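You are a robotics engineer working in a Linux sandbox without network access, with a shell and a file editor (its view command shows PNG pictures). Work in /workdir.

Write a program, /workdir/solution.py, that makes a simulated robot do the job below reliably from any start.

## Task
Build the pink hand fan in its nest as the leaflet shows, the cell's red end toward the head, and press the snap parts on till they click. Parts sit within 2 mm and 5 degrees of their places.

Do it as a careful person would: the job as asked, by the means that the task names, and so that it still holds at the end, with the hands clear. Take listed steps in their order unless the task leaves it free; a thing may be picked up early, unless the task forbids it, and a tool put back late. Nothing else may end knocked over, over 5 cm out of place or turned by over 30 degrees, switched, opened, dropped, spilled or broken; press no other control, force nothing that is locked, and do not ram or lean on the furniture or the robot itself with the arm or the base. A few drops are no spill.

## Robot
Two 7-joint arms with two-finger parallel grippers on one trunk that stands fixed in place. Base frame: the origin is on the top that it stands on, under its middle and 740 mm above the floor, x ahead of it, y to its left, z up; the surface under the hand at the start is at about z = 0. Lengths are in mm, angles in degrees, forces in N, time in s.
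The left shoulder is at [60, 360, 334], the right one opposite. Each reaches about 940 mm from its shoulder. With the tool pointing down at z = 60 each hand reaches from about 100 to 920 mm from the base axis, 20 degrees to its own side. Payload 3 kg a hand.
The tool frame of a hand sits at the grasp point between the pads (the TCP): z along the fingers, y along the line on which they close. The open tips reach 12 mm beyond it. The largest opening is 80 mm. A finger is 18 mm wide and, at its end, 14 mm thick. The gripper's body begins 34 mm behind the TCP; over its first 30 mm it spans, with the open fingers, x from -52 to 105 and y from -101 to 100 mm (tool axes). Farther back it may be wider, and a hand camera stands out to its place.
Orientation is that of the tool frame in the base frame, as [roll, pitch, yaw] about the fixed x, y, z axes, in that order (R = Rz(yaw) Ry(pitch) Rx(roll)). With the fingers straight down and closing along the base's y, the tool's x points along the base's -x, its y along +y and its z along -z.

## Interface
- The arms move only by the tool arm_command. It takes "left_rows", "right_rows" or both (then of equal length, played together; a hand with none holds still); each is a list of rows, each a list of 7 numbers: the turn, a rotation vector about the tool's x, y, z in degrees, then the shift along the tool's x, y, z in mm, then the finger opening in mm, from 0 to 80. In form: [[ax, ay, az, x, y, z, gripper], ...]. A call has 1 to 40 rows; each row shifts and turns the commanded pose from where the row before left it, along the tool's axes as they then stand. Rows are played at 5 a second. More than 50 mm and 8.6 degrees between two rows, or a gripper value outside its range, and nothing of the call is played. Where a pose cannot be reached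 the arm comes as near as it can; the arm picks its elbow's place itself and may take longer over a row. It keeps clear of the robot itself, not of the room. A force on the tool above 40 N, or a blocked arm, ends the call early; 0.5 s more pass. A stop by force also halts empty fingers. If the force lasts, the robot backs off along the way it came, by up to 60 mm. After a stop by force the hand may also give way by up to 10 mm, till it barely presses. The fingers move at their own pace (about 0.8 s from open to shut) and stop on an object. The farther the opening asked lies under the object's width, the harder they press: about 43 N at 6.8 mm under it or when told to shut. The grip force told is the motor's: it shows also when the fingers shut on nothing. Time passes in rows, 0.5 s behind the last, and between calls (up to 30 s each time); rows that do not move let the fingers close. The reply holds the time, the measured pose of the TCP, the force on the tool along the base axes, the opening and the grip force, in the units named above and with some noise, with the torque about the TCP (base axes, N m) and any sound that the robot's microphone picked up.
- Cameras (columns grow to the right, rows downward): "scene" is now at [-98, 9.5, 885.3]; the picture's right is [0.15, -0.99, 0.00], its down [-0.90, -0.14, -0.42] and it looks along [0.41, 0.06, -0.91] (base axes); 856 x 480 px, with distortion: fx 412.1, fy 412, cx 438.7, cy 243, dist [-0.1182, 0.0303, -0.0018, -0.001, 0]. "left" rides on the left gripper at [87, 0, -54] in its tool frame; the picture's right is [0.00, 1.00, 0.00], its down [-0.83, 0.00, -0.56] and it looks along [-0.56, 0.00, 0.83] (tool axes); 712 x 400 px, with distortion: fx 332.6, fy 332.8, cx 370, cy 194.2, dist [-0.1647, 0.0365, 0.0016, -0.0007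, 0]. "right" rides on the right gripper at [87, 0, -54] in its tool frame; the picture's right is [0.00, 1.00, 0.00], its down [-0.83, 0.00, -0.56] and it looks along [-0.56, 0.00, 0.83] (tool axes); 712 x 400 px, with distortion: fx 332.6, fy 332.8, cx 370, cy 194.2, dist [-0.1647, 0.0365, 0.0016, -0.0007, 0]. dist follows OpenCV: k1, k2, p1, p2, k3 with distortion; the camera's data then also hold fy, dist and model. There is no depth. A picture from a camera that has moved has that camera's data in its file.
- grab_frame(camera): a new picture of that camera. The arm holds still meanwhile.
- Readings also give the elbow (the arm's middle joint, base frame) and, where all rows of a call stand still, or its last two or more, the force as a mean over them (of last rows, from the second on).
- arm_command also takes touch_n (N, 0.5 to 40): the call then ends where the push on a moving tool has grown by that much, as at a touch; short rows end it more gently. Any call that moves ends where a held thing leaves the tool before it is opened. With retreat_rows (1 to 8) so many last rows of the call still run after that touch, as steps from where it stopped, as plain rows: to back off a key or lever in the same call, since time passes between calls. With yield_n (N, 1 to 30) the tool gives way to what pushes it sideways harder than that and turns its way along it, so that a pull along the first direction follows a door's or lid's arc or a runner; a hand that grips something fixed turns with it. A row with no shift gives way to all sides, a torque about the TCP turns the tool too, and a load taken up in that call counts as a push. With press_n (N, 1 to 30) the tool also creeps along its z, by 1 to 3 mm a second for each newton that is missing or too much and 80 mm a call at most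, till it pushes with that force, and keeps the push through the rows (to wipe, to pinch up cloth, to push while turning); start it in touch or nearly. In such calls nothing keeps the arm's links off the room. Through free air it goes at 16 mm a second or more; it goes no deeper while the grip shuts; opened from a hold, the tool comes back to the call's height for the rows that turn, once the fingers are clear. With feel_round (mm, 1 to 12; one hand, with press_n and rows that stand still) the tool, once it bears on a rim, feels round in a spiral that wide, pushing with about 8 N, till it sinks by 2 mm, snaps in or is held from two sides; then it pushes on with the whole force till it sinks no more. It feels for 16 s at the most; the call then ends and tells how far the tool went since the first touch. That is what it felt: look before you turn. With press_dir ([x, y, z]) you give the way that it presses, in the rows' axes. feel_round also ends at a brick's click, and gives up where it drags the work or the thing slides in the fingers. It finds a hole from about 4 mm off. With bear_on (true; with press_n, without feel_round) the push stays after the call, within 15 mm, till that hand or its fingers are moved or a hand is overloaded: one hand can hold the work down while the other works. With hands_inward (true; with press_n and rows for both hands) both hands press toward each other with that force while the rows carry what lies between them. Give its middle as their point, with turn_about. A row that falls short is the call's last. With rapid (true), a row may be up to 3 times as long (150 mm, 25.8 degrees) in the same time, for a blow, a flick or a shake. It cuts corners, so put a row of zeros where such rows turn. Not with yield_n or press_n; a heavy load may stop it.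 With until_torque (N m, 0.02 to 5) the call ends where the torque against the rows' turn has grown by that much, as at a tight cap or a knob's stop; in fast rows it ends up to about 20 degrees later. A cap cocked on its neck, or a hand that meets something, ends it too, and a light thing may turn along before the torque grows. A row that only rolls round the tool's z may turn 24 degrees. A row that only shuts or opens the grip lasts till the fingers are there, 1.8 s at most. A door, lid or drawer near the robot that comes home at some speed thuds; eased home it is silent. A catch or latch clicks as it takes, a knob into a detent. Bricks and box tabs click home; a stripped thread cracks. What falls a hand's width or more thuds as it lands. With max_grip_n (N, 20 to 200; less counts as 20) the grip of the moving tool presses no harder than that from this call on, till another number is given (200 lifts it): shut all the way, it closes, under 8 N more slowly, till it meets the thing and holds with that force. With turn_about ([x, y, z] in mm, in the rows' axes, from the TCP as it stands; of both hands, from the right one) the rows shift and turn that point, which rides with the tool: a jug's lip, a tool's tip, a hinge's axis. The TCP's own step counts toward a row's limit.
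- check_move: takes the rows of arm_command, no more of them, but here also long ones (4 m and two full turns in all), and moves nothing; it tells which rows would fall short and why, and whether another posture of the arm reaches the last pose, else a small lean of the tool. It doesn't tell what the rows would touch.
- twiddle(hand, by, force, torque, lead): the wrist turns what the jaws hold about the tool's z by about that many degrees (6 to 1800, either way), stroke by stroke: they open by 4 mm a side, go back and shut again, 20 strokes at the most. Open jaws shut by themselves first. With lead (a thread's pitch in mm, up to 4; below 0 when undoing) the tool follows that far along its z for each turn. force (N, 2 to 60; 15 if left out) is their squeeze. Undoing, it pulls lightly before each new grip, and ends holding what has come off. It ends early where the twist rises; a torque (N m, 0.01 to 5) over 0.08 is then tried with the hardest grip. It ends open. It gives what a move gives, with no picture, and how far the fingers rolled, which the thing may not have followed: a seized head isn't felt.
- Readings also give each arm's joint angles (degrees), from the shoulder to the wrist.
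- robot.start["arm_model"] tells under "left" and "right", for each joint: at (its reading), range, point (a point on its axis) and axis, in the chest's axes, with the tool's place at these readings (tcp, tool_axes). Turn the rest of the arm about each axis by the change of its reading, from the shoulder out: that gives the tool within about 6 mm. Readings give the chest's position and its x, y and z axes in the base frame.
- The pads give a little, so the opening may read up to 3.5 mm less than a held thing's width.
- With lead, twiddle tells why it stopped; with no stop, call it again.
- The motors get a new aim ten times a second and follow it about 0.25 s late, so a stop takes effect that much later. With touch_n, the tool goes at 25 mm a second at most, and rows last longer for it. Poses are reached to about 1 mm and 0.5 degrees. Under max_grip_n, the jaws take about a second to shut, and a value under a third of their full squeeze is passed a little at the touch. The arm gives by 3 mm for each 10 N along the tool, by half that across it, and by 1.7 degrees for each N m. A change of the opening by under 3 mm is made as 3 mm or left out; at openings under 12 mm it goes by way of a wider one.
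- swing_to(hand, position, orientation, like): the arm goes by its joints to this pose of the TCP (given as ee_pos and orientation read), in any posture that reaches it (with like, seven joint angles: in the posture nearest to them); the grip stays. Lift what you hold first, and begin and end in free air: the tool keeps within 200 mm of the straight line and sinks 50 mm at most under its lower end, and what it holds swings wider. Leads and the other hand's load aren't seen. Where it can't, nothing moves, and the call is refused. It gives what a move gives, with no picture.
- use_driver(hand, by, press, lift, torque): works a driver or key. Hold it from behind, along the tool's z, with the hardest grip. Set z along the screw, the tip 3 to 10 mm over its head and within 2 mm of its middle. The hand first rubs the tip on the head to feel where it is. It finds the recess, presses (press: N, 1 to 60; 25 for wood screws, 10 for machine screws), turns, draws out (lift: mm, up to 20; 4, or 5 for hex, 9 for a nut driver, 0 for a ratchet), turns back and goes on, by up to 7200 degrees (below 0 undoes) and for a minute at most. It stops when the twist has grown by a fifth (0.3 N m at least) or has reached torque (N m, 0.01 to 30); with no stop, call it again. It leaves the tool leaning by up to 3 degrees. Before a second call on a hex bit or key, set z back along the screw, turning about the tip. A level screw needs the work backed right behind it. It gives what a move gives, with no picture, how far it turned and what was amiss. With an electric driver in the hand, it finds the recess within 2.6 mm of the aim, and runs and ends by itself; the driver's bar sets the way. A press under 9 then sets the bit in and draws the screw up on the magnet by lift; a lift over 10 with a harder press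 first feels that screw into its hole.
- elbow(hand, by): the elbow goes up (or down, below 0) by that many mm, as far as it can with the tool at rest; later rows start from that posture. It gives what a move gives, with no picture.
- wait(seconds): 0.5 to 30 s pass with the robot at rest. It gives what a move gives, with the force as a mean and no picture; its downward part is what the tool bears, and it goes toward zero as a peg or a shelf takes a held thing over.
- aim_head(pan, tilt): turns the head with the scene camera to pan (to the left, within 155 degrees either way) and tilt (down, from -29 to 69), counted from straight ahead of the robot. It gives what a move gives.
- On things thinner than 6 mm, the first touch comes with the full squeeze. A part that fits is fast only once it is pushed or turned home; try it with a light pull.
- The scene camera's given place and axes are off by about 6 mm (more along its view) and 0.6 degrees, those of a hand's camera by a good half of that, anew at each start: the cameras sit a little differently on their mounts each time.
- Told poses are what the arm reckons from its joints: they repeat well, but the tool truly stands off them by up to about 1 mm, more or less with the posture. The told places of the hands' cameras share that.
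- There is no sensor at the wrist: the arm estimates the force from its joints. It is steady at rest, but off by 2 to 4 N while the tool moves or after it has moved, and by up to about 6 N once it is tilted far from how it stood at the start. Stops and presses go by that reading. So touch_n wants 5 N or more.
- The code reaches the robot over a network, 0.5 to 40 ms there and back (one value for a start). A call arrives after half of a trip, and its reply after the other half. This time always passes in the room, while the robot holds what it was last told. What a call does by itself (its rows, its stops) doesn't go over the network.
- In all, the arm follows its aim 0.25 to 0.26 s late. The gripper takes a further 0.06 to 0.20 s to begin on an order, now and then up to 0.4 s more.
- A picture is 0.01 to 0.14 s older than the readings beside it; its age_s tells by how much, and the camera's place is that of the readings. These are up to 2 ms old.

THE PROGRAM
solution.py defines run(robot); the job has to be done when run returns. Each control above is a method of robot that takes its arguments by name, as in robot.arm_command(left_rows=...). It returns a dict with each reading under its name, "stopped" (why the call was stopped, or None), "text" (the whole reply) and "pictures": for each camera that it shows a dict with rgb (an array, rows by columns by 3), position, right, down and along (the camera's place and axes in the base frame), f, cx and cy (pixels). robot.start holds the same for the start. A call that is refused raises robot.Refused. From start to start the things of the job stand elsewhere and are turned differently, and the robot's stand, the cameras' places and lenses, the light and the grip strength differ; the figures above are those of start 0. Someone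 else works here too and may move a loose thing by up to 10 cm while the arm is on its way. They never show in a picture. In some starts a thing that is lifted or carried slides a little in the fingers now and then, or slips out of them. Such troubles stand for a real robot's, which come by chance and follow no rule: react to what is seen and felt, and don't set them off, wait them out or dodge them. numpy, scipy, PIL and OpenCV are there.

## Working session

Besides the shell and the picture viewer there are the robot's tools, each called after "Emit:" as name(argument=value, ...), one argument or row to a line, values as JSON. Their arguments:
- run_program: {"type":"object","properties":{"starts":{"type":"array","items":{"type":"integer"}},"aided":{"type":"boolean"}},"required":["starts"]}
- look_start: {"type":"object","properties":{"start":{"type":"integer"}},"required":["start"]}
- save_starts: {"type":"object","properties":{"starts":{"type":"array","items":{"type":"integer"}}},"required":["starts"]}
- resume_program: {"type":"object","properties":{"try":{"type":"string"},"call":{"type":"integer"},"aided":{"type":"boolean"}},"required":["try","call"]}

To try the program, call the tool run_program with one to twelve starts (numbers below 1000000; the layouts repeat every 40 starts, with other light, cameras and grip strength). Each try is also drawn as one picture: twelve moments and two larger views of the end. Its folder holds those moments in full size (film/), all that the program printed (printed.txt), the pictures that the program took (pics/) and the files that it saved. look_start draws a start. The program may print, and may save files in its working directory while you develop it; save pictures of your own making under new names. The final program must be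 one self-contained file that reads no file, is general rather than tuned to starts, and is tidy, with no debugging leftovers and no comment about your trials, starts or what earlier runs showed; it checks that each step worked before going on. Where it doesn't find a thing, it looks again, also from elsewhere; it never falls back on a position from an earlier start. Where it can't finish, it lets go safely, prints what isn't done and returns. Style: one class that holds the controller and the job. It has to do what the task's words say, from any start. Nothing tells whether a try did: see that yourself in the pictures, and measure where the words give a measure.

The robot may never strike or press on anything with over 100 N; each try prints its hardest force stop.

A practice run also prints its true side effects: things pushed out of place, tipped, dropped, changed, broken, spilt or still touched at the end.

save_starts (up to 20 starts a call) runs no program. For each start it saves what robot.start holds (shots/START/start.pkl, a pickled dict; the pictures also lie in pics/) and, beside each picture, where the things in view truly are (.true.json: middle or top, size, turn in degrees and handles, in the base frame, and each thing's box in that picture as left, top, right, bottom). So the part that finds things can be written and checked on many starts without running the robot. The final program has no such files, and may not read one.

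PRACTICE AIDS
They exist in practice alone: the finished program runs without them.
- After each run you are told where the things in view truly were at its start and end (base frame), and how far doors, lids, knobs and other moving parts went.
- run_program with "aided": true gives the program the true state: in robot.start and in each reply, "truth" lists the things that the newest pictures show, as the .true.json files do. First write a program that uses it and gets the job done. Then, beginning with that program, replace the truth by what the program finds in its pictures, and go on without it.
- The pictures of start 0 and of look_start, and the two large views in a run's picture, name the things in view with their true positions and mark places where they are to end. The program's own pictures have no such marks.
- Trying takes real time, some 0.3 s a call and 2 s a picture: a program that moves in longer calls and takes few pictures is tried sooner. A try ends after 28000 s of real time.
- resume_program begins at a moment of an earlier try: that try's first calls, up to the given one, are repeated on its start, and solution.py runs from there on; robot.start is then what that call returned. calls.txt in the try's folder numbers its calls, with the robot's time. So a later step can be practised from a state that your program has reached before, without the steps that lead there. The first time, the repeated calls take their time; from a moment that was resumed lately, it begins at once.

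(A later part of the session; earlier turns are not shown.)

```bash
cd /workdir/dev/src; cat 70_calib* 50_maps*; cat ../hooks.py
```

```text
class FanBuilder(FanBuilder):  #JOIN
    def view_from(self, side, point, distance, yaws):
        """Aims a hand's camera at a point from the easiest of some directions and returns its view, or None."""
        bodies, in_tool, options = self.obstacles(), self.tool_balls(side), []
        for yaw in yaws:
            posture, cost = self.posture_for(side, [shift(*point, yaw) @ DOWN @ shift(*-(EYE + distance * GAZE))],
                                             bodies, in_tool)
            options.append((posture, cost - 30 * (yaw == yaws[0])))
        for posture, _ in sorted(options, key=lambda option: option[1])[:3]:
            if posture is not None and self.take_turn(side) and self.travel(side, posture):
                return self.snap(side)
        return None

    def find_nest(self, view, near, radius):
        """The pose of the nest in a view, or None. Its plate sets the camera's white balance."""
        fits = [fit_pose([view], self.station(), pose @ flip, [5, 5, 5, 0.1, 0.1, 3], (8, 5, 3, 2.5))
                for _, pose in spot(view, "nest", near, radius, 2)
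                for flip in (np.eye(4), shift(-120, yaw=180))]
        fit = max(fits, key=lambda fit: fit.count)
        if fit.share < 0.4 or fit.count < 100:
            return None
        spots = np.array([[(x, y, PLATE) for x in range(-170, 50, 6) for y in (-60, -52, -44, -36, 36, 60)]])
        colours, seen = top_view(view, placed(fit.pose, spots))
        plate = np.median(colours[seen], 0)
        self.gains[view.camera] = self.gains[view.camera] * plate[1] / plate
        return fit.pose

    def find_room(self, view):
        """Places the leaflet, and a wall at the mat's far edge and at its left one."""
        yaws = yaw_of(self.nest) + np.arange(-9, 10, 3)
        self.leaflet = match(view, LOOKS["leaflet"], placed(self.nest, (140, 0, 0)), 100, yaws)[0][1]
        colours, seen = top_view(view, map_points(0))
        mat = cv2.erode((is_mat(colours) & seen).astype(np.uint8), np.ones((9, 9))) > 0
        far, left = placed(inv(self.nest), map_points(0)[mat]).max(0)[:2]
        walls = [prism(oblong(far, 2000, -2000, 2000), 0, 1500), prism(oblong(-2000, 2000, left, 2000), 0, 1500)]
        self.room = ROBOT_BODY + posed(self.nest, walls) + posed(self.leaflet, [solid(tent(5))])

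    def get_bearings(self):
        """Finds the nest and the room with the scene camera, which looks round if it must."""
        view, (pan, tilt) = self.view_of("scene", self.robot.start["pictures"]["scene"]), (0, 60)
        for aside in (0, 25, -25, 50, -50, None):
            pose = self.find_nest(view, (380, 150, 0), 420)
            if pose is not None:
                self.nest = shift(*pose[:2, 3], 0, yaw_of(pose))
                self.find_room(view)
                return self.carve(view)
            if aside is not None:
                for side in SIDES:
                    self.glide(side, shift(-30, 0, 50) @ self.tool(side))
                self.call("aim_head", pan=pan + aside, tilt=tilt)
                view = self.snap("scene")
        raise RuntimeError("the nest was not found")

    def calibrate(self, side):
        """Finds how a hand's camera sits on its mount from views of the nest from several sides."""
        nest, views = self.nest, []
        for x, distance, yaws in ((-55, 250, (0, 30, -30)), (10, 165, (-90, -60, -30)), (-130, 165, (-90, -60, -120)),
                                  (-130, 165, (90, 60, 120)), (10, 165, (90, 60, 30)), (-90, 180, (180, 150, -150))):
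            view = self.view_from(side, placed(nest, (x, 0, PLATE)), distance, yaws)
            if view and not views:
                seen = self.find_nest(view, nest[:3, 3], 50)
                nest = nest if seen is None else shift(*seen[:2, 3], 0, yaw_of(nest))
            views += [view] if view else []
        if len(views) < 3:
            return
        cameras = [inv(view.pose) @ nest for view in views]

        def poses_for(numbers):
            return [inv(nudge(numbers[:6])) @ camera @ nudge(numbers[6:12]) @ shift(*offset)
                    for camera, offset in zip(cameras, numbers[12:].reshape(-1, 3))]

        spread = np.r_[5, 5, 5, 0.5, 0.5, 0.5, 8, 8, 0.02, 0.01, 0.01, 2, np.full(3 * len(views), 0.06)]
        numbers, share, _ = fit_edges(views, NEST, poses_for, spread, (24, 16, 10, 6, 4, 3, 2.5, 2.5))
        if share > 0.5:
            self.mount[side] = self.mount[side] @ nudge(numbers[:6])
            self.nest = self.nest_for[side] = nest @ nudge(numbers[6:12])

    # ------------------------------------------------------------ finding the parts

    def carve(self, view):
        """Adds what a view shows of bare mat and known things to the map of where nothing unknown stands."""
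        points = map_points(0)
        colours, seen = top_view(view, points)
        if view.camera in SIDES:
            seen &= norm(points - view.pose[:3, 3], axis=-1) < 3 * view.pose[2, 3]
        self.flat |= seen & (is_mat(colours) | silhouette(view, self.known_bodies(), 12))
        unknown = cv2.morphologyEx((~self.flat).astype(np.uint8), cv2.MORPH_OPEN, np.ones((5, 5)))
        self.clutter = CELL * cv2.distanceTransform(1 - unknown, cv2.DIST_L2, 5)

    def note_parts(self, view, names, near, radius):
        """Enters the things that a view shows by their colours."""
        view = SimpleNamespace(**vars(view))
        leaflet = posed(inv(view.pose) @ self.leaflet, [solid(tent(8))])
        view.covers = view.covers + leaflet * bool((leaflet[0].corners[:, 2] > 0.5 * norm(leaflet[0].corners, axis=1)).all())
        for name in names:
            taken = [] if name in PARTS and PARTS[name].rides else self.known_bodies()
            centre = np.concatenate([body.corners for body in MODELS[name]]).mean(0) * (1, 1, 0) + (0, 0, 2)
            options = [(score * 0.6 ** sum(other == name and norm(place - pose[:3, 3]) < 25 for other, place in self.misled),
                        pose) for score, pose in spot(view, name, near, radius)
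                       if clearance(placed(pose, centre)[None], 0.0, taken + self.room)[0] > 0]
            score, pose = max(options, key=lambda option: option[0], default=(0, None))
            if score > (PARTS[name].least if name in PARTS else 0.6):
                self.places[name] = pose

    def survey(self):
        """Looks over the table with both arms parked, and starts a new list and map of what lies on it."""
        for side in SIDES:
            self.park(side)
        view = self.snap("scene")
        seen = self.find_nest(view, self.nest[:3, 3], 50)
        if seen is not None and self.nest_for:
            self.mount["scene"] = self.mount["scene"] @ inv(view.pose) @ self.nest @ inv(seen) @ view.pose
        view = self.view_of("scene", self.state["pictures"]["scene"])
        self.find_room(view)
        self.places, self.flat = {}, np.zeros(MAP_SHAPE, bool)
        wanted = ["back shell", "front guard", "rotor", "badge", "handle shell", "cell rest", "clamp ring", "motor",
                  "push button", "cell", "switch board"]
        self.note_parts(view, [name for name in wanted if name not in self.built], placed(self.nest, (-110, 0, 0)), 520)
        self.carve(view)

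    def search(self, name):
        """Looks for a part that is not on the list: with the scene camera, then from above with the hands."""
        self.survey()
        spots = [placed(self.nest, (x, y, 0)) for x in (-330, -130, 60) for y in (-400, -150, 150, 400)]
        while name not in self.places and spots:
            hidden = map_points(0)[~self.flat][::20]
            point = spots.pop(int(np.argmax([(norm(hidden - point, axis=1) < 130).sum() for point in spots])))
            for side in sorted(self.nest_for, key=lambda side: abs(norm((point - SHOULDER[side])[:2]) - 450)):
                view = self.view_from(side, point, 300, range(0, 360, 45))
                if view:
                    missing = [other for other in PARTS if other not in self.places and other not in self.built]
                    self.note_parts(view, missing, point, 260)
                    self.carve(view)
                    break
        if name not in self.places and any(other == name for other, _ in self.misled):
            self.misled = [entry for entry in self.misled if entry[0] != name]
            self.survey()
        return name in self.places

    def fit_part(self, view, name, guess):
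        """Fits a part's edges from a rough pose: flat on the mat or, where that suits them better, raised or leaning."""
        model, yaw = MODELS[name], 6 if name in TURNS else 0.01
        flips = (0, 180) if name == "handle shell" else (0,)
        flat = max((fit_pose([view], model, shift(*guess[:2, 3], 0, yaw_of(guess) + flip), [5, 5, 0.02, 0.01, 0.01, yaw])
                    for flip in flips), key=lambda fit: fit.count)
        if name not in PARTS or (flat.share > 0.7 and not PARTS[name].rides):
            return flat
        toward = (view.pose[:3, 3] - guess[:3, 3]) / view.pose[2, 3]
        leans = [np.eye(4), turn(1, 18), turn(1, -18)] + [turn(0, 18), turn(0, -18)] * (name != "cell")
        spread = [5, 5, 5, 0.01 if name == "cell" else 10, 10, yaw]
        free = max((fit_pose([view], model, shift(*toward * rise) @ start @ lean, spread, (12, 8, 5, 3, 2.5, 2.5))
                    for start in (flat.pose, guess) for rise in (0, 10) for lean in leans), key=lambda fit: fit.count)
        askew = free.pose[2, 3] > 3 or tilt_of(free.pose) > 6
        return free if askew and free.count > 1.1 * flat.count else flat

    def examine(self, view, name):
        """Measures a part, and the things round it, in a hand's view. A part that isn't there leaves the list."""
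        believed = self.places.pop(name)
        for other, pose in self.places.items():
            if tilt_of(pose) < 1 and in_sight(view, placed(inv(view.pose), pose[:3, 3]), 20):
                fit = fit_pose([view], MODELS[other], pose, [4, 4, 0.02, 0.01, 0.01, 3 if other in TURNS else 0.01])
                if fit.share > 0.6 and fit.count > 25:
                    self.places[other] = fit.pose
        for score, guess in spot(view, name, believed[:3, 3] * (1, 1, 0), 130, 2):
            fit = self.fit_part(view, name, guess) if score > 0.6 * PARTS[name].least else None
            if fit and fit.share > 0.5 and fit.count > 20:
                self.places[name] = fit.pose
                break
        else:
            self.misled.append((name, believed[:3, 3]))
        self.carve(view)
        return name in self.places


# ---------------------------------------------------------------- maps of the table

CELL = 2.0                              # side of a map cell
MAP_CORNER = np.array([-160.0, -800.0])
MAP_SHAPE = (500, 940)                  # cells along x and along y
CLUTTER = 70.0                          # how tall anything is taken to be that is neither bare mat nor a known thing
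# Colours under light in which the nest's plate is 200, 200, 200.
PALETTE = {"mat": [(30, 92, 94), (18, 55, 56)], "green": [(36, 85, 48)], "pink": [(205, 155, 183), (140, 96, 118)],
           "yellow": [(220, 190, 60)], "gold": [(225, 188, 110)], "brass": [(135, 120, 90)], "white": [(205, 208, 218)],
           "grey": [(118, 124, 136)], "black": [(52, 60, 65), (24, 27, 29)], "blue": [(55, 95, 190)], "red": [(200, 55, 55)]}


def map_cells(points):
    cells = np.clip(((points[..., :2] - MAP_CORNER) / CELL).round().astype(int), 0, np.array(MAP_SHAPE) - 1)
    return cells[..., 0], cells[..., 1]


def map_points(height):
    cells = np.indices(MAP_SHAPE).transpose(1, 2, 0)
    return np.dstack([MAP_CORNER + CELL * cells, np.full(MAP_SHAPE, height)])


def fill(canvas, corners, value):
    """Paints the convex hull of some corners, given as columns and rows."""
    hull = cv2.convexHull((np.asarray(corners) * 16).round().astype(np.int32))
    cv2.fillConvexPoly(canvas, hull, value, cv2.LINE_8, 4)


def top_view(view, points):
    """The colours that a view shows at some points, and which of them it sees."""
    free = np.ones(view.rgb.shape[:2], np.uint8)
    for body in view.covers:
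        fill(free, project(view, body.corners), 0)
    points = placed(inv(view.pose), points)
    seen = in_sight(view, points, 1)
    pixels = project(view, np.where(seen[..., None], points, (0, 0, 1))).astype(np.float32)
    return cv2.remap(view.rgb, pixels, None, cv2.INTER_LINEAR), seen & (cv2.remap(free, pixels, None, 0) > 0)


def is_mat(colours):
    red, green, blue = np.moveaxis(colours, -1, 0)
    return (red < 0.68 * green) & (blue > 0.66 * green) & (blue < 1.2 * green)


def colour_shares(colours):
    """For each colour of the palette, how well each pixel goes with it."""
    def features(rgb):
        red, green, blue = np.moveaxis(np.log(np.asarray(rgb, np.float32) + 10), -1, 0)
        return np.stack([red - green, blue - green, 0.35 * green], -1)

    pixels = features(colours)
    likes = [sum(np.exp(-((pixels - shade) ** 2).sum(-1) / 0.03) for shade in features(shades)) + 1e-12
             for shades in PALETTE.values()]
    return dict(zip(PALETTE, likes / np.sum(likes, 0)))


def stencils(look, pose, camera, half):
    """Masks, by colour, of a thing as a camera sees it against the table, and a mask of its surroundings."""
    labels, names = np.zeros((4 * half + 2, 4 * half + 2), np.uint8), [None]
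    for colours, corners in look:
        points = placed(pose, corners)
        points = camera + (points - camera) * ((camera[2] - pose[2, 3]) / (camera[2] - points[:, 2:]))
        names += [colours] * (colours not in names)
        fill(labels, (points - pose[:3, 3])[:, 1::-1] * 2 / CELL + 2 * half + 0.5, names.index(colours))
    away = cv2.distanceTransform((labels == 0).astype(np.uint8), cv2.DIST_L2, 3) * CELL / 2
    masks = [(name, labels == i) for i, name in enumerate(names) if name] + [(None, (away > 3) & (away < 10))]
    return [(name, cv2.resize(mask.astype(np.float32), None, fx=0.5, fy=0.5, interpolation=cv2.INTER_AREA))
            for name, mask in masks if mask.any()]


def match(view, look, near, radius, yaws, count=1):
    """The best scores and poses for a thing's colours within a square round a point."""
    reach = max(norm(corners[:, :2], axis=1).max() + 1.5 * corners[:, 2].max() for _, corners in look)
    half, span = int((1.15 * reach + 12) / CELL), int(radius / CELL)
    offsets = CELL * (np.indices((2 * (span + half) + 1,) * 2).transpose(1, 2, 0) - span - half)
    colours, seen = top_view(view, near + np.dstack([offsets, 0 * offsets[..., 0]]))
    shares = colour_shares(colours)
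    maps = {name: sum(shares[colour] for colour in name.split()) for name, _ in look if name}
    main = next(iter(maps))
    other = (0.4 if {"grey", "black"} & set(main.split()) else 0.85) * (1 - maps[main])
    maps[None] = np.maximum(shares["mat"] + 0.7 * shares["green"], other)
    maps = {name: np.where(seen, values, 0.25).astype(np.float32) for name, values in maps.items()}
    scores = []
    for yaw in yaws:
        masks = stencils(look, shift(*near, yaw), view.pose[:3, 3], half)
        agree = [cv2.matchTemplate(maps[name], mask / mask.sum(), cv2.TM_CCORR) for name, mask in masks]
        weights = [mask.sum() ** 0.3 for _, mask in masks[:-1]]
        scores.append(np.exp(np.average(np.log(np.maximum(agree[:-1], 0.02)), 0, weights)) * agree[-1])
    best, found = np.max(scores, 0), []
    for _ in range(count):
        row, column = np.unravel_index(best.argmax(), best.shape)
        yaw = yaws[np.argmax([score[row, column] for score in scores])]
        found.append((best[row, column], shift(*near + CELL * np.array([row - span, column - span, 0]), yaw)))
        cv2.circle(best, (int(column), int(row)), int(max(20, 0.6 * reach) / CELL), 0, -1)
    return found


def spot(view, name, near, radius, count=3):
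    """Likely places of a thing in a view, best first, each as a score and a pose."""
    period, step = TURNS.get(name, (1, 1))
    found = []
    for _, pose in match(view, LOOKS[name], np.asarray(near, float), radius, np.arange(0, period, step), count):
        yaws = yaw_of(pose) + (step * np.arange(-2, 3) / 3 if period > 1 else np.zeros(1))
        found += match(view, LOOKS[name], pose[:3, 3], 16, yaws)
    return sorted(found, key=lambda item: -item[0])


def silhouette(view, bodies, margin):
    """The map cells that some bodies hide from a view, with a margin round them."""
    hidden, camera = np.zeros(MAP_SHAPE, np.uint8), view.pose[:3, 3]
    for body in bodies:
        shadow = camera + (body.corners - camera) * (camera[2] / np.maximum(camera[2] - body.corners[:, 2:], 20))
        fill(hidden, (np.r_[shadow, body.corners][:, :2] - MAP_CORNER)[:, ::-1] / CELL, 1)
    return cv2.dilate(hidden, cv2.getStructuringElement(cv2.MORPH_ELLIPSE, (2 * int(margin / CELL) + 1,) * 2)) > 0


import pickle,time,traceback
np.set_printoptions(suppress=True,linewidth=200,precision=2)
def six(T): return np.r_[T[:3,3],turn_vector(T)]
TN={'fan back shell':'back shell','small fan motor':'motor','motor clamp ring':'clamp ring','six-bladed rotor':'rotor','front guard':'front guard','guard badge':'badge','rechargeable cell':'cell','switch board':'switch board','handle shell':'handle shell','push button':'push button','hand fan leaflet':'leaflet','cell rest':'cell rest'}
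import builtins
LOG=open('log.txt','w')
def print(*a,**k):
    builtins.print(*a,file=LOG,flush=True)
    if str(a[0]).startswith(('The fan','Stopped','real')): builtins.print(*a)
FOLLOW=[]; follow0=follow
def follow(*a):
    r=follow0(*a); FOLLOW.append(r.max()); return r
class Dev(FanBuilder):
    def __init__(s,robot):
        super().__init__(robot); s.shots=[]; s.truth={}; s.note(robot.start); s.tag=''; s.n=0; s.pressing=False; s.log=None
    def note(s,r):
        for t in r.get('truth') or []: s.truth[TN.get(t['name'],t['name'])]=t
    def call(s,c,**a):
        try: r=super().call(c,**a)
        except s.robot.Refused as e:
            print('  REFUSED',c,a.get('hand'),np.round(a.get('position',0)),np.round(a.get('like',0)),str(e)[:60]); raise
        s.note(r); s.n+=1
        if c=='swing_to' and (r['stopped'] or np.abs(s.joints(a['hand'])-a['like']).max()>8): print('  swing',a['hand'],np.round(a['position']),np.round(a['like']),np.round(s.joints(a['hand'])-a['like']),r['stopped'])
        if s.pressing and c=='arm_command': side=[k for k in SIDES if k+'_rows' in a][0]; s.plog.append('%.1f/%.0f'%((s.tool(side)-s.goal)[2,3],s.force(side)[2]))
        if r.get('heard') and not s.pressing: print('  HEARD',r['heard'],s.n)
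        if r.get('stopped') and 'as much as was asked' not in r['stopped']: print('  STOP',s.n,c,r['stopped'][:200])
        if 'feel_round' in a: print('  FEEL',r['stopped'])
        return r
    def snap(s,cam):
        v=super().snap(cam); d=dict(vars(v)); d['rgb']=np.clip(v.rgb,0,255).astype('u1'); d['tag']=s.tag; d['mount']=s.mount[cam]
        if cam in SIDES: d['tool']=s.tool(cam); d['w']=s.state[cam+'_grip_width']
        d.update(truth=dict(s.truth),nest=s.nest,fan=s.fan,built=list(s.built),places=dict(s.places),held=s.held and {k:v for k,v in vars(s.held).items() if k!='view'},time=s.state['time']); s.shots.append(d); return v
    def route(s,side,goal,refused):
        t=time.process_time(); p=super().route(side,goal,refused); t=time.process_time()-t
        if p is None or len(p)>2 or t>1: print('  route',side,np.round(tool_at(side,goal)[:3,3]),None if p is None else len(p),len(refused),round(t,1))
        return p
    def calibrate(s,side):
        s.tag='nest'; super().calibrate(side); print('calib',side,six(s.mount[side]),six(s.nest_for[side])[[0,1,5]] if side in s.nest_for else None,s.gains[side],s.state['time'])
    def survey(s):
        s.tag='scene'; super().survey(); print('survey',s.n,' '.join(f'{n.split()[-1]}({p[0,3]:.0f},{p[1,3]:.0f})' for n,p in s.places.items()))
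    def search(s,n):
        print(' search',n); r=super().search(n); print(' search ->',r); return r
    def install(s,n): print('=====',n,s.n,s.state['time']); super().install(n)
    def hover_over(s,n,f):
        s.tag='hover '+n; return super().hover_over(n,f)
    def choose_grip(s,n,f):
        t=time.process_time(); g=super().choose_grip(n,f)
        print(' grip',n,None if g is None else (g.side,round(g.cost),'direct' if g.direct else 'aside',g.opening,round(yaw_of(g.tool@DOWN)),round(tilt_of(g.tool@DOWN)),'off',round(norm((g.hover-g.tool)[:2,3])),np.round(g.posture).astype(int).tolist()),round(time.process_time()-t,1)); return g
    def fit_part(s,v,n,g):
        f=super().fit_part(v,n,g); print(' fit',n,six(f.pose)[:3],round(yaw_of(f.pose)),'tilt',round(tilt_of(f.pose)),round(f.share,2),f.count); return f
    def take(s,n,g):
        r=super().take(n,g); print(' take',r,s.n,s.state[g.side+'_grip_width'],s.state[g.side+'_finger_force']); return r
    def measure_grip(s,g,v):
        s.shots[-1]['tag']='gripped '+s.held.name; was=s.held.pose; super().measure_grip(g,v); print(' gripped',six(s.held.pose@inv(was))[[0,1,2,5]],s.rel())
    def rel(s):
        t=s.truth.get(s.held.name)
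        return t and ('TRUE',placed(inv(s.tool(s.held.side)),t['centre']).round(1).tolist(),t['tilt'],round(wrapped(t['yaw']+90-yaw_of(s.tool(s.held.side)@DOWN),180)))
    def glide(s,side,goal,step=20.0,**o):
        r=super().glide(side,goal,step,**o)
        if s.log is not None: s.log.append((s.tool(side)-goal)[:3,3].round(1).tolist())
        return r
    def follow_slide(s,v):
        r=super().follow_slide(v); print(' slide',r,six(s.held.pose@inv(s.held.gripped))[[0,2,4]],np.round(FOLLOW[-4:],2),s.rel()); return r
    def fit_fan(s,v):
        p=super().fit_fan(v); print(' fan',six(inv(s.nest_for[v.camera])@p@inv(s.fan))[[0,1,2,5]],six(s.fan)[[0,1,5]]); return p
    def lower(s,side,goal,*o):
        s.log=[]; h=super().lower(side,goal,*o); s.goal=goal; print(' lower',round(h,1),s.log[-3:],s.force(side),s.n); s.log=None; return h
    def press(s,side,limit,lowest,rest):
        n=s.n; s.plog=[]; s.pressing=True; super().press(side,limit,lowest,rest); s.pressing=False; print(' press',s.clicked,' '.join(s.plog),(s.tool(side)-s.goal)[:2,3])
    def insert(s):
        s.tag='over '+s.held.name; n=s.held.name; r=super().insert()
        t=s.truth.get(n); print(' insert',r,t and (t['centre'],t['foot_top_z'],t['yaw'],t['tilt'])); return r
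    def move_aside(s,n,**k): print('--- move aside',n,k); return super().move_aside(n,**k)
    def put_aside(s):
        n=s.held.name; s.tag='aside '+n; r=super().put_aside(); print(' aside',n,r,six(s.places[n])[[0,1,5]] if n in s.places else None); return r
def run(robot):
    x=Dev(robot); t=time.time()
    try: x.build()
    finally: pickle.dump(x.shots,open('shots.pkl','wb')); print('real',round(time.time()-t),'cpu',round(time.process_time()))
```

```bash
cd /workdir/dev; cat src/30_edges.py; cat build.py lib.py tools.py t_plan.py; ls ../runs
```

```text
# ---------------------------------------------------------------- edge models

# Weights of red, green and blue under which a thing stands out from what lies round it.
TINTS = {"pink": (1, -1, 0), "light": (0.4, 0.3, 0.3), "dark": (-0.3, -0.4, -0.3), "yellow": (0.6, 0.4, -1),
         "blue": (-0.3, -0.7, 1), "red": (1, -0.7, -0.3), "green": (0, 1, -1.2), "black": (0.5, -1, 0),
         "pale": (1, 0, 0)}


def prism(outline, bottom, top, tint=None, shown="top bottom sides", pose=np.eye(4)):
    """A convex body with points on its edges, each with the edge's direction and its two face normals.

    shown names the edges to look for; "crease" adds the top rim where both of its faces are in view.
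    """
    up, edges = np.array([0, 0, 1.0]), []
    steps = np.c_[np.roll(outline, -1, 0) - outline, np.zeros(len(outline))]
    normals = np.cross(unit(steps), up)
    for i, (corner, step) in enumerate(zip(np.c_[outline, np.zeros(len(outline))], steps)):
        count = max(1, round(norm(step) / min(5, 1 + norm(step) / 8)))
        for point in corner + step * (np.arange(count)[:, None] + 0.5) / count:
            if "top" in shown:
                edges.append([point + top * up, unit(step), normals[i], up])
            if "bottom" in shown:
                edges.append([point + bottom * up, unit(step), normals[i], -up])
        if "sides" in shown:
            count = int(np.clip((top - bottom) / 3, 1, 16))
            edges += [[corner + up * (bottom + (top - bottom) * (k + 0.5) / count), up, normals[i], normals[i - 1]]
                      for k in range(count)]
    edges = np.array(edges).reshape(-1, 4, 3)
    corners = np.array([[*corner, z] for z in (bottom, top) for corner in outline])
    body = SimpleNamespace(edges=edges, corners=corners, planes=hull_planes(corners), tint=tint,
                           crease=("crease" in shown) & (edges[:, 3, 2] == 1))
    return posed(pose, [body])[0]


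def hull_planes(corners):
    return np.unique(ConvexHull(corners).equations.round(5), axis=0)


def solid(corners):
    """A convex body without edges to look for."""
    return SimpleNamespace(edges=np.zeros((0, 4, 3)), corners=corners, planes=hull_planes(corners), tint=None,
                           crease=np.zeros(0, bool))


def posed(pose, model):
    """The bodies of a model, moved by a pose."""
    moved = []
    for body in model:
        edges = body.edges @ pose[:3, :3].T
        edges[:, 0] += pose[:3, 3]
        moved.append(SimpleNamespace(edges=edges, corners=placed(pose, body.corners), planes=body.planes @ inv(pose),
                                     tint=body.tint, crease=body.crease))
    return moved


def entry(planes, rays):
    """Where rays from the origin enter a convex body, in their own lengths; infinite where they miss it."""
    slope = rays @ planes[:, :3].T
    depth = -planes[:, 3] / np.where(np.abs(slope) < 1e-9, 1e-9, slope)
    first, last = np.where(slope < 0, depth, 0).max(1), np.where(slope >= 0, depth, np.inf).min(1)
    return np.where(first < last, first, np.inf)


def finger_bodies(opening):
    """The fingers, a little enlarged, in the tool frame."""
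    profile = ((10.5, -1.5, 13.5), (10.5, 16, 13.5), (10.5, -1.5, -12), (14, 42, -40), (14, 8, -40))
    return [solid(np.array([[side * x, sign * (opening / 2 + y), z] for side in (1, -1) for x, y, z in profile]))
            for sign in (1, -1)]


def told_pose(picture):
    axes = np.transpose([picture["right"], picture["down"], picture["along"]])
    return pose_of(picture["position"], Rotation.from_matrix(axes).as_matrix())


def project(view, points):
    """Pixels of points that are given in the camera's frame."""
    x, y = points[..., 0] / points[..., 2], points[..., 1] / points[..., 2]
    k1, k2, p1, p2 = view.dist[:4]
    r2 = x * x + y * y
    radial = 1 + k1 * r2 + k2 * r2 * r2
    bent = [x * radial + 2 * p1 * x * y + p2 * (r2 + 2 * x * x), y * radial + 2 * p2 * x * y + p1 * (r2 + 2 * y * y)]
    return np.stack(bent, -1) * view.focal + view.centre


def in_sight(view, points, border=4):
    """Which points, given in the camera's frame, fall into the picture."""
    ahead = points[..., 2] > 0.5 * norm(points, axis=-1)
    pixels = project(view, np.where(ahead[..., None], points, (0, 0, 1)))
    return ahead & (pixels > border).all(-1) & (pixels < np.array(view.rgb.shape[1::-1]) - 1 - border).all(-1)


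def visible_edges(view, model):
    """Points, directions, outward normals and tints of the edges that a model in the camera's frame shows."""
    found = []
    for body in (body for body in model if body.tint):
        point, along, first, second = body.edges.transpose(1, 0, 2)
        sees_first, sees_second = (first * point).sum(1) < 0, (second * point).sum(1) < 0
        crease = body.crease & sees_first & sees_second
        keep = ((sees_first != sees_second) | crease) & in_sight(view, point)
        point, along, crease = point[keep], along[keep], crease[keep]
        outward = unit(np.cross(point, along))
        outward *= np.sign((outward * (first[keep] + second[keep] * ~crease[:, None])).sum(1))[:, None]
        keep = np.ones(len(point), bool)
        for other in model + view.covers:
            if other is not body and len(point):
                outside = entry(other.planes, point + 0.8 * outward)
                keep &= np.minimum(outside, entry(other.planes, point - 0.8 * outward)) > 1 - 2 / norm(point, axis=1)
                if other.tint == body.tint:
                    keep &= crease | np.isinf(outside)
        tints = np.where(crease[:, None], TINTS["light"], TINTS[body.tint])
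        found.append(np.stack([point, along, outward, tints], 1)[keep])
    return np.concatenate(found).transpose(1, 0, 2)


def find_edges(view, model, pose, reach):
    """Looks across each edge of a model, up to reach pixels either way, for the step that the picture shows."""
    point, along, outward, tints = visible_edges(view, posed(pose, model))
    pixel = project(view, point)
    tangent = unit(project(view, point + 0.1 * along) - pixel)
    normal = tangent[:, ::-1] * (1, -1)
    normal *= np.sign(((project(view, point + 0.1 * outward) - pixel) * normal).sum(1))[:, None]
    offsets = np.arange(-reach - 2, reach + 2.1, 0.5)
    line = pixel[:, None] + normal[:, None] * offsets[:, None]
    profile = np.zeros(line.shape[:2] + (3,))
    for aside in (-1.5, 0, 1.5) if len(point) else ():
        spots = (line + aside * tangent[:, None]).astype(np.float32)
        profile += cv2.remap(view.rgb, spots, None, cv2.INTER_LINEAR, borderMode=cv2.BORDER_REPLICATE) / 3
    fall = -2 * gaussian_filter1d(profile, 1.6, order=1, axis=1)
    drop = (fall * tints[:, None]).sum(2)
    peak = (drop[:, 1:-1] >= drop[:, :-2]) & (drop[:, 1:-1] >= drop[:, 2:])
    merit = np.where(peak, drop[:, 1:-1] * np.exp(-0.5 * (offsets[1:-1] / reach) ** 2), 0)
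    best = merit.argmax(1) + 1
    before, top, after = (drop[np.arange(len(best)), best + k] for k in (-1, 0, 1))
    offset = offsets[best] + 0.25 * np.clip((before - after) / np.minimum(before - 2 * top + after, -1e-6), -1, 1)
    weight = np.clip(top / 6, 0, 1) * (top > 1.5) * (merit.max(1) > 0)
    return placed(inv(pose), point), pixel + normal * offset[:, None], normal, weight


def fit_edges(views, model, poses_for, spread, reaches):
    """Fits the numbers, each expected within its spread of 0, from which poses_for gives the model in each camera.

    Returns them with the share of the model's visible edge points that the pictures bear out, and their count.
    """
    spread, numbers = np.asarray(spread, float), np.zeros(len(spread))

    def misses(values):
        return np.concatenate([((project(view, placed(pose, point)) - pixel) * normal).sum(1) for view, pose,
                               (point, pixel, normal, _) in zip(views, poses_for(values * spread), edges)])

    for reach in reaches:
        edges = [find_edges(view, model, pose, reach) for view, pose in zip(views, poses_for(numbers * spread))]
        strength, miss = np.concatenate([edge[3] for edge in edges]), misses(numbers)
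        slopes = np.array([(misses(numbers + step) - miss) / 1e-3 for step in 1e-3 * np.eye(len(spread))]).T
        change = np.zeros(len(spread))
        for scale in reach * np.array([1, 0.5, 0.25, 0.17, 0.17, 0.17]):
            weighted = slopes.T * strength ** 2 / (scale ** 2 + (miss + slopes @ change) ** 2)
            change = -np.linalg.solve(weighted @ slopes + np.eye(len(spread)), weighted @ miss + numbers)
        numbers = numbers + change
    agree = (np.abs(misses(numbers)) < 0.8) & (strength > 0.3)
    return numbers * spread, agree.sum() / max(len(agree), 1), agree.sum()


def fit_pose(views, model, pose, spread, reaches=(8, 5, 3, 2.5)):
    """Refines the pose of a model; spread is its doubt along and about the model's x, y and z."""
    cameras = [inv(view.pose) @ pose for view in views]
    six, share, count = fit_edges(views, model, lambda six: [camera @ nudge(six) for camera in cameras], spread, reaches)
    return SimpleNamespace(pose=pose @ nudge(six), share=share, count=count)



def edge_field(view):
    """For each pixel the direction of its edge as a doubled angle, so that it reads the same on any background."""
    smooth = cv2.GaussianBlur(view.rgb, (0, 0), 0.9)
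    across, down = cv2.Sobel(smooth, -1, 1, 0) / 8, cv2.Sobel(smooth, -1, 0, 1) / 8
    field = np.dstack([(across ** 2 - down ** 2).sum(2), 2 * (across * down).sum(2)])
    return field / ((across ** 2 + down ** 2).sum(2, keepdims=True) + 25)


def follow(before, after, model, moves):
    """How well each of some moves takes the edges of a model, given in the camera's frame, from one view to another."""
    first, second = edge_field(before), edge_field(after)
    rows, columns = np.nonzero(norm(first, axis=2) > 0.4)
    pixels = (np.c_[columns, rows] - before.centre) / before.focal
    rays = np.c_[cv2.undistortPoints(pixels[:, None], np.eye(3), np.asarray(before.dist, float))[:, 0], np.ones(len(rows))]
    depth = np.min([entry(body.planes - (0, 0, 0, 0.9), rays) for body in model], 0)
    depth[np.min([entry(body.planes, rays) for body in before.covers], 0) < depth + 3] = np.inf
    keep = np.flatnonzero(np.isfinite(depth))
    keep = keep[::1 + len(keep) // 1200]
    points, wanted = rays[keep] * depth[keep, None], first[rows[keep], columns[keep]]
    pixels = project(after, np.array([placed(move, points) for move in moves])).astype(np.float32)
    return (cv2.remap(second, pixels, None, cv2.INTER_LINEAR) * wanted).sum((1, 2)) / (wanted ** 2).sum()
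import glob,sys,re
src=''.join(open(f).read() for f in sorted(glob.glob('/workdir/dev/src/*.py')))
src=re.sub(r'class FanBuilder\(FanBuilder\):  #JOIN\n','',src)
for extra in sys.argv[1:]: src+='\n\n'+open('/workdir/dev/'+extra).read()
open('/workdir/solution.py','w').write(src)
compile(src,'solution.py','exec'); print(len(src.splitlines()),'lines')
import glob,pickle,json,sys,time
for _f in sorted(glob.glob('/workdir/dev/src/*.py')): exec(compile(open(_f).read(),_f,'exec'))
exec(open('/workdir/dev/tools.py').read())
from truth import *
np.set_printoptions(suppress=True,linewidth=200,precision=2)
def show(im,gain=1.0): return np.clip(im[...,::-1]*gain,0,255).astype('u1').copy()
def overlay(view,model,pose,size=400,reach=2.5,gain=1.0,pad=12):
    pc=inv(view.pose)@pose; point,pix,nrm,w=find_edges(view,model,pc,reach); q=project(view,placed(pc,point))
    if not len(q): return np.zeros((size,size,3),'u1')
    c=(q.max(0)+q.min(0))/2; r=(q.max(0)-q.min(0)).max()/2+pad; sc=size/(2*r)
    M=np.array([[-sc,0,size/2+sc*c[0]],[0,-sc,size/2+sc*c[1]]])
    im=cv2.warpAffine(show(view.rgb,gain),M,(size,size),flags=cv2.INTER_CUBIC)
    f=lambda u:tuple(int(round(v)) for v in M@[u[0],u[1],1])
    for a,b,k in zip(q,pix,w):
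        if k>0: cv2.line(im,f(a),f(b),(0,0,255),1)
        cv2.circle(im,f(a),1,(255,255,0) if k>.3 else (255,0,255),-1)
    return im
def sheet(ims,n,path='/workdir/pics/a.png'):
    ims=list(ims)+[0*ims[0]]*(-len(ims)%n); cv2.imwrite(path,np.vstack([np.hstack(ims[i:i+n]) for i in range(0,len(ims),n)]))
def six(T): return np.r_[T[:3,3],turn_vector(T)]
def startview(s,cam='scene',gain=1.3):
    d=pickle.load(open(f'/workdir/shots/{s}/start.pkl','rb')); p=d['pictures'][cam]
    R=Rotation.from_matrix(np.array([p['right'],p['down'],p['along']]).T).as_matrix()
    v=SimpleNamespace(camera=cam,pose=pose_of(p['position'],R),rgb=p['rgb'].astype('f4')*gain,focal=np.array([p['f'],p['fy']]),centre=np.array([p['cx'],p['cy']]),dist=p['dist'],covers=[],busy=False)
    if cam!='scene': v.covers=posed(inv(v.pose)@pose_of(d[cam+'_ee_pos'],Rotation.from_euler('xyz',d[cam+'_orientation'],degrees=True).as_matrix()),finger_bodies(80))
    return v
def upright(im): return np.ascontiguousarray(im[::-1,::-1])
NM={'back shell':'back','motor':'motor','clamp ring':'ring','rotor':'rotor','front guard':'guard','badge':'badge','cell':'cell','switch board':'board','handle shell':'handle','push button':'button','cell rest':'rest'}
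CX={'back shell':-60,'switch board':-4}
def load(run):
    S=pickle.load(open(glob.glob(f'/workdir/runs/{run}*/shots.pkl')[0],'rb'))
    return [SimpleNamespace(**{'busy':False,**s,'rgb':s['rgb'].astype('f4')}) for s in S]
def load_rigid(run):
    S=load(run)
    for side in SIDES:
        V=[v for v in S if v.camera==side]
        if len(V)<3: continue
        off=np.mean([(v.pose@inv(v.mount))[:3,3]-placed(v.tool,(86.6,0,-53.6)) for v in V],0)*(1,1,0)
        M=[inv(v.tool)@shift(*-off)@v.pose@inv(v.mount) for v in V]
        m=pose_of(np.mean([k[:3,3] for k in M],0),Rotation.from_matrix([k[:3,:3] for k in M]).mean().as_matrix())
        for v in V:
            v.pose=v.tool@m@v.mount; v.off=off; v.covers=posed(inv(v.pose)@v.tool,finger_bodies(v.w))
    return S
import sys; sys.path.insert(0,'/workdir/dev')
from lib import *
N=pickle.load(open('/workdir/dev/nests.pkl','rb'))
def mock(s):
    d=pickle.load(open(f'/workdir/shots/{s}/start.pkl','rb')); b=FanBuilder(SimpleNamespace(start=d)); T=truth(s)
    n,plate=N[s]; b.gains['scene']=200/plate; v=b.view_of('scene',d['pictures']['scene'])
    b.nest=shift(*n[:2,3],0,yaw_of(n)); b.find_room(v)
    for side in SIDES:
        b.state[side+'_joint angles']=PARKED
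        if norm((placed(b.nest,(-60,0,0))-SHOULDER[side])[:2])<780 or ALL: b.nest_for[side]=b.nest
    for k,t in T.items():
        if 'unfinished' in k: b.room=b.room+[prism(oblong(-73,73,-26,26),0,68,pose=shift(*t['centre'][:2],0,t['yaw']+90))]
    for k in NM:
        if NM[k] in T:
            t=T[NM[k]]; b.places[k]=shift(*t['centre'][:2],max(0,t['foot_top_z'][0]) if k in('cell','switch board') and t['foot_top_z'][0]>3 else 0,t['yaw']+90)@shift(-CX.get(k,0))
    return b
ALL=False
if __name__=='__main__':
  for s in map(int,sys.argv[1:]):
    b=mock(s); o=[]; t=time.time()
    for k in ['cell','switch board']:
        if k in b.places and b.places[k][2,3]>2:
            g=b.choose_grip(k,False); o.append(f'[{NM[k]} up:'+('NONE' if g is None else f'{g.side[0]}{g.cost:.0f}')+']'); del b.places[k]
    for k in PARTS:
        if k in b.places:
            g=b.choose_grip(k,True); del b.places[k]
            if g is None: o.append(NM[k]+':NONE')
            elif not g.direct or g.cost>250 or norm((g.hover-g.tool)[:2,3])>1: o.append(f'{NM[k]}:{g.side[0]}{"" if g.direct else "A"}{g.cost:.0f},t{tilt_of(g.tool@DOWN):.0f},o{norm((g.hover-g.tool)[:2,3]):.0f}'+(',ends' if g.width==65 else ''))
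        b.built.append(k)
    print(s,''.join(x[0] for x in b.nest_for),' '.join(o),round(time.time()-t),flush=True)
003_start0
004_start0
005_start37
006_start37
007_start37
008_start38
009_start38
010_start38
011_start25
012_start38
013_start20
013_start22
013_start24
013_start25
014_start27
015_start17
015_start20
015_start21
015_start25
015_start28
015_start36
015_start37
015_start7
016_start25
```

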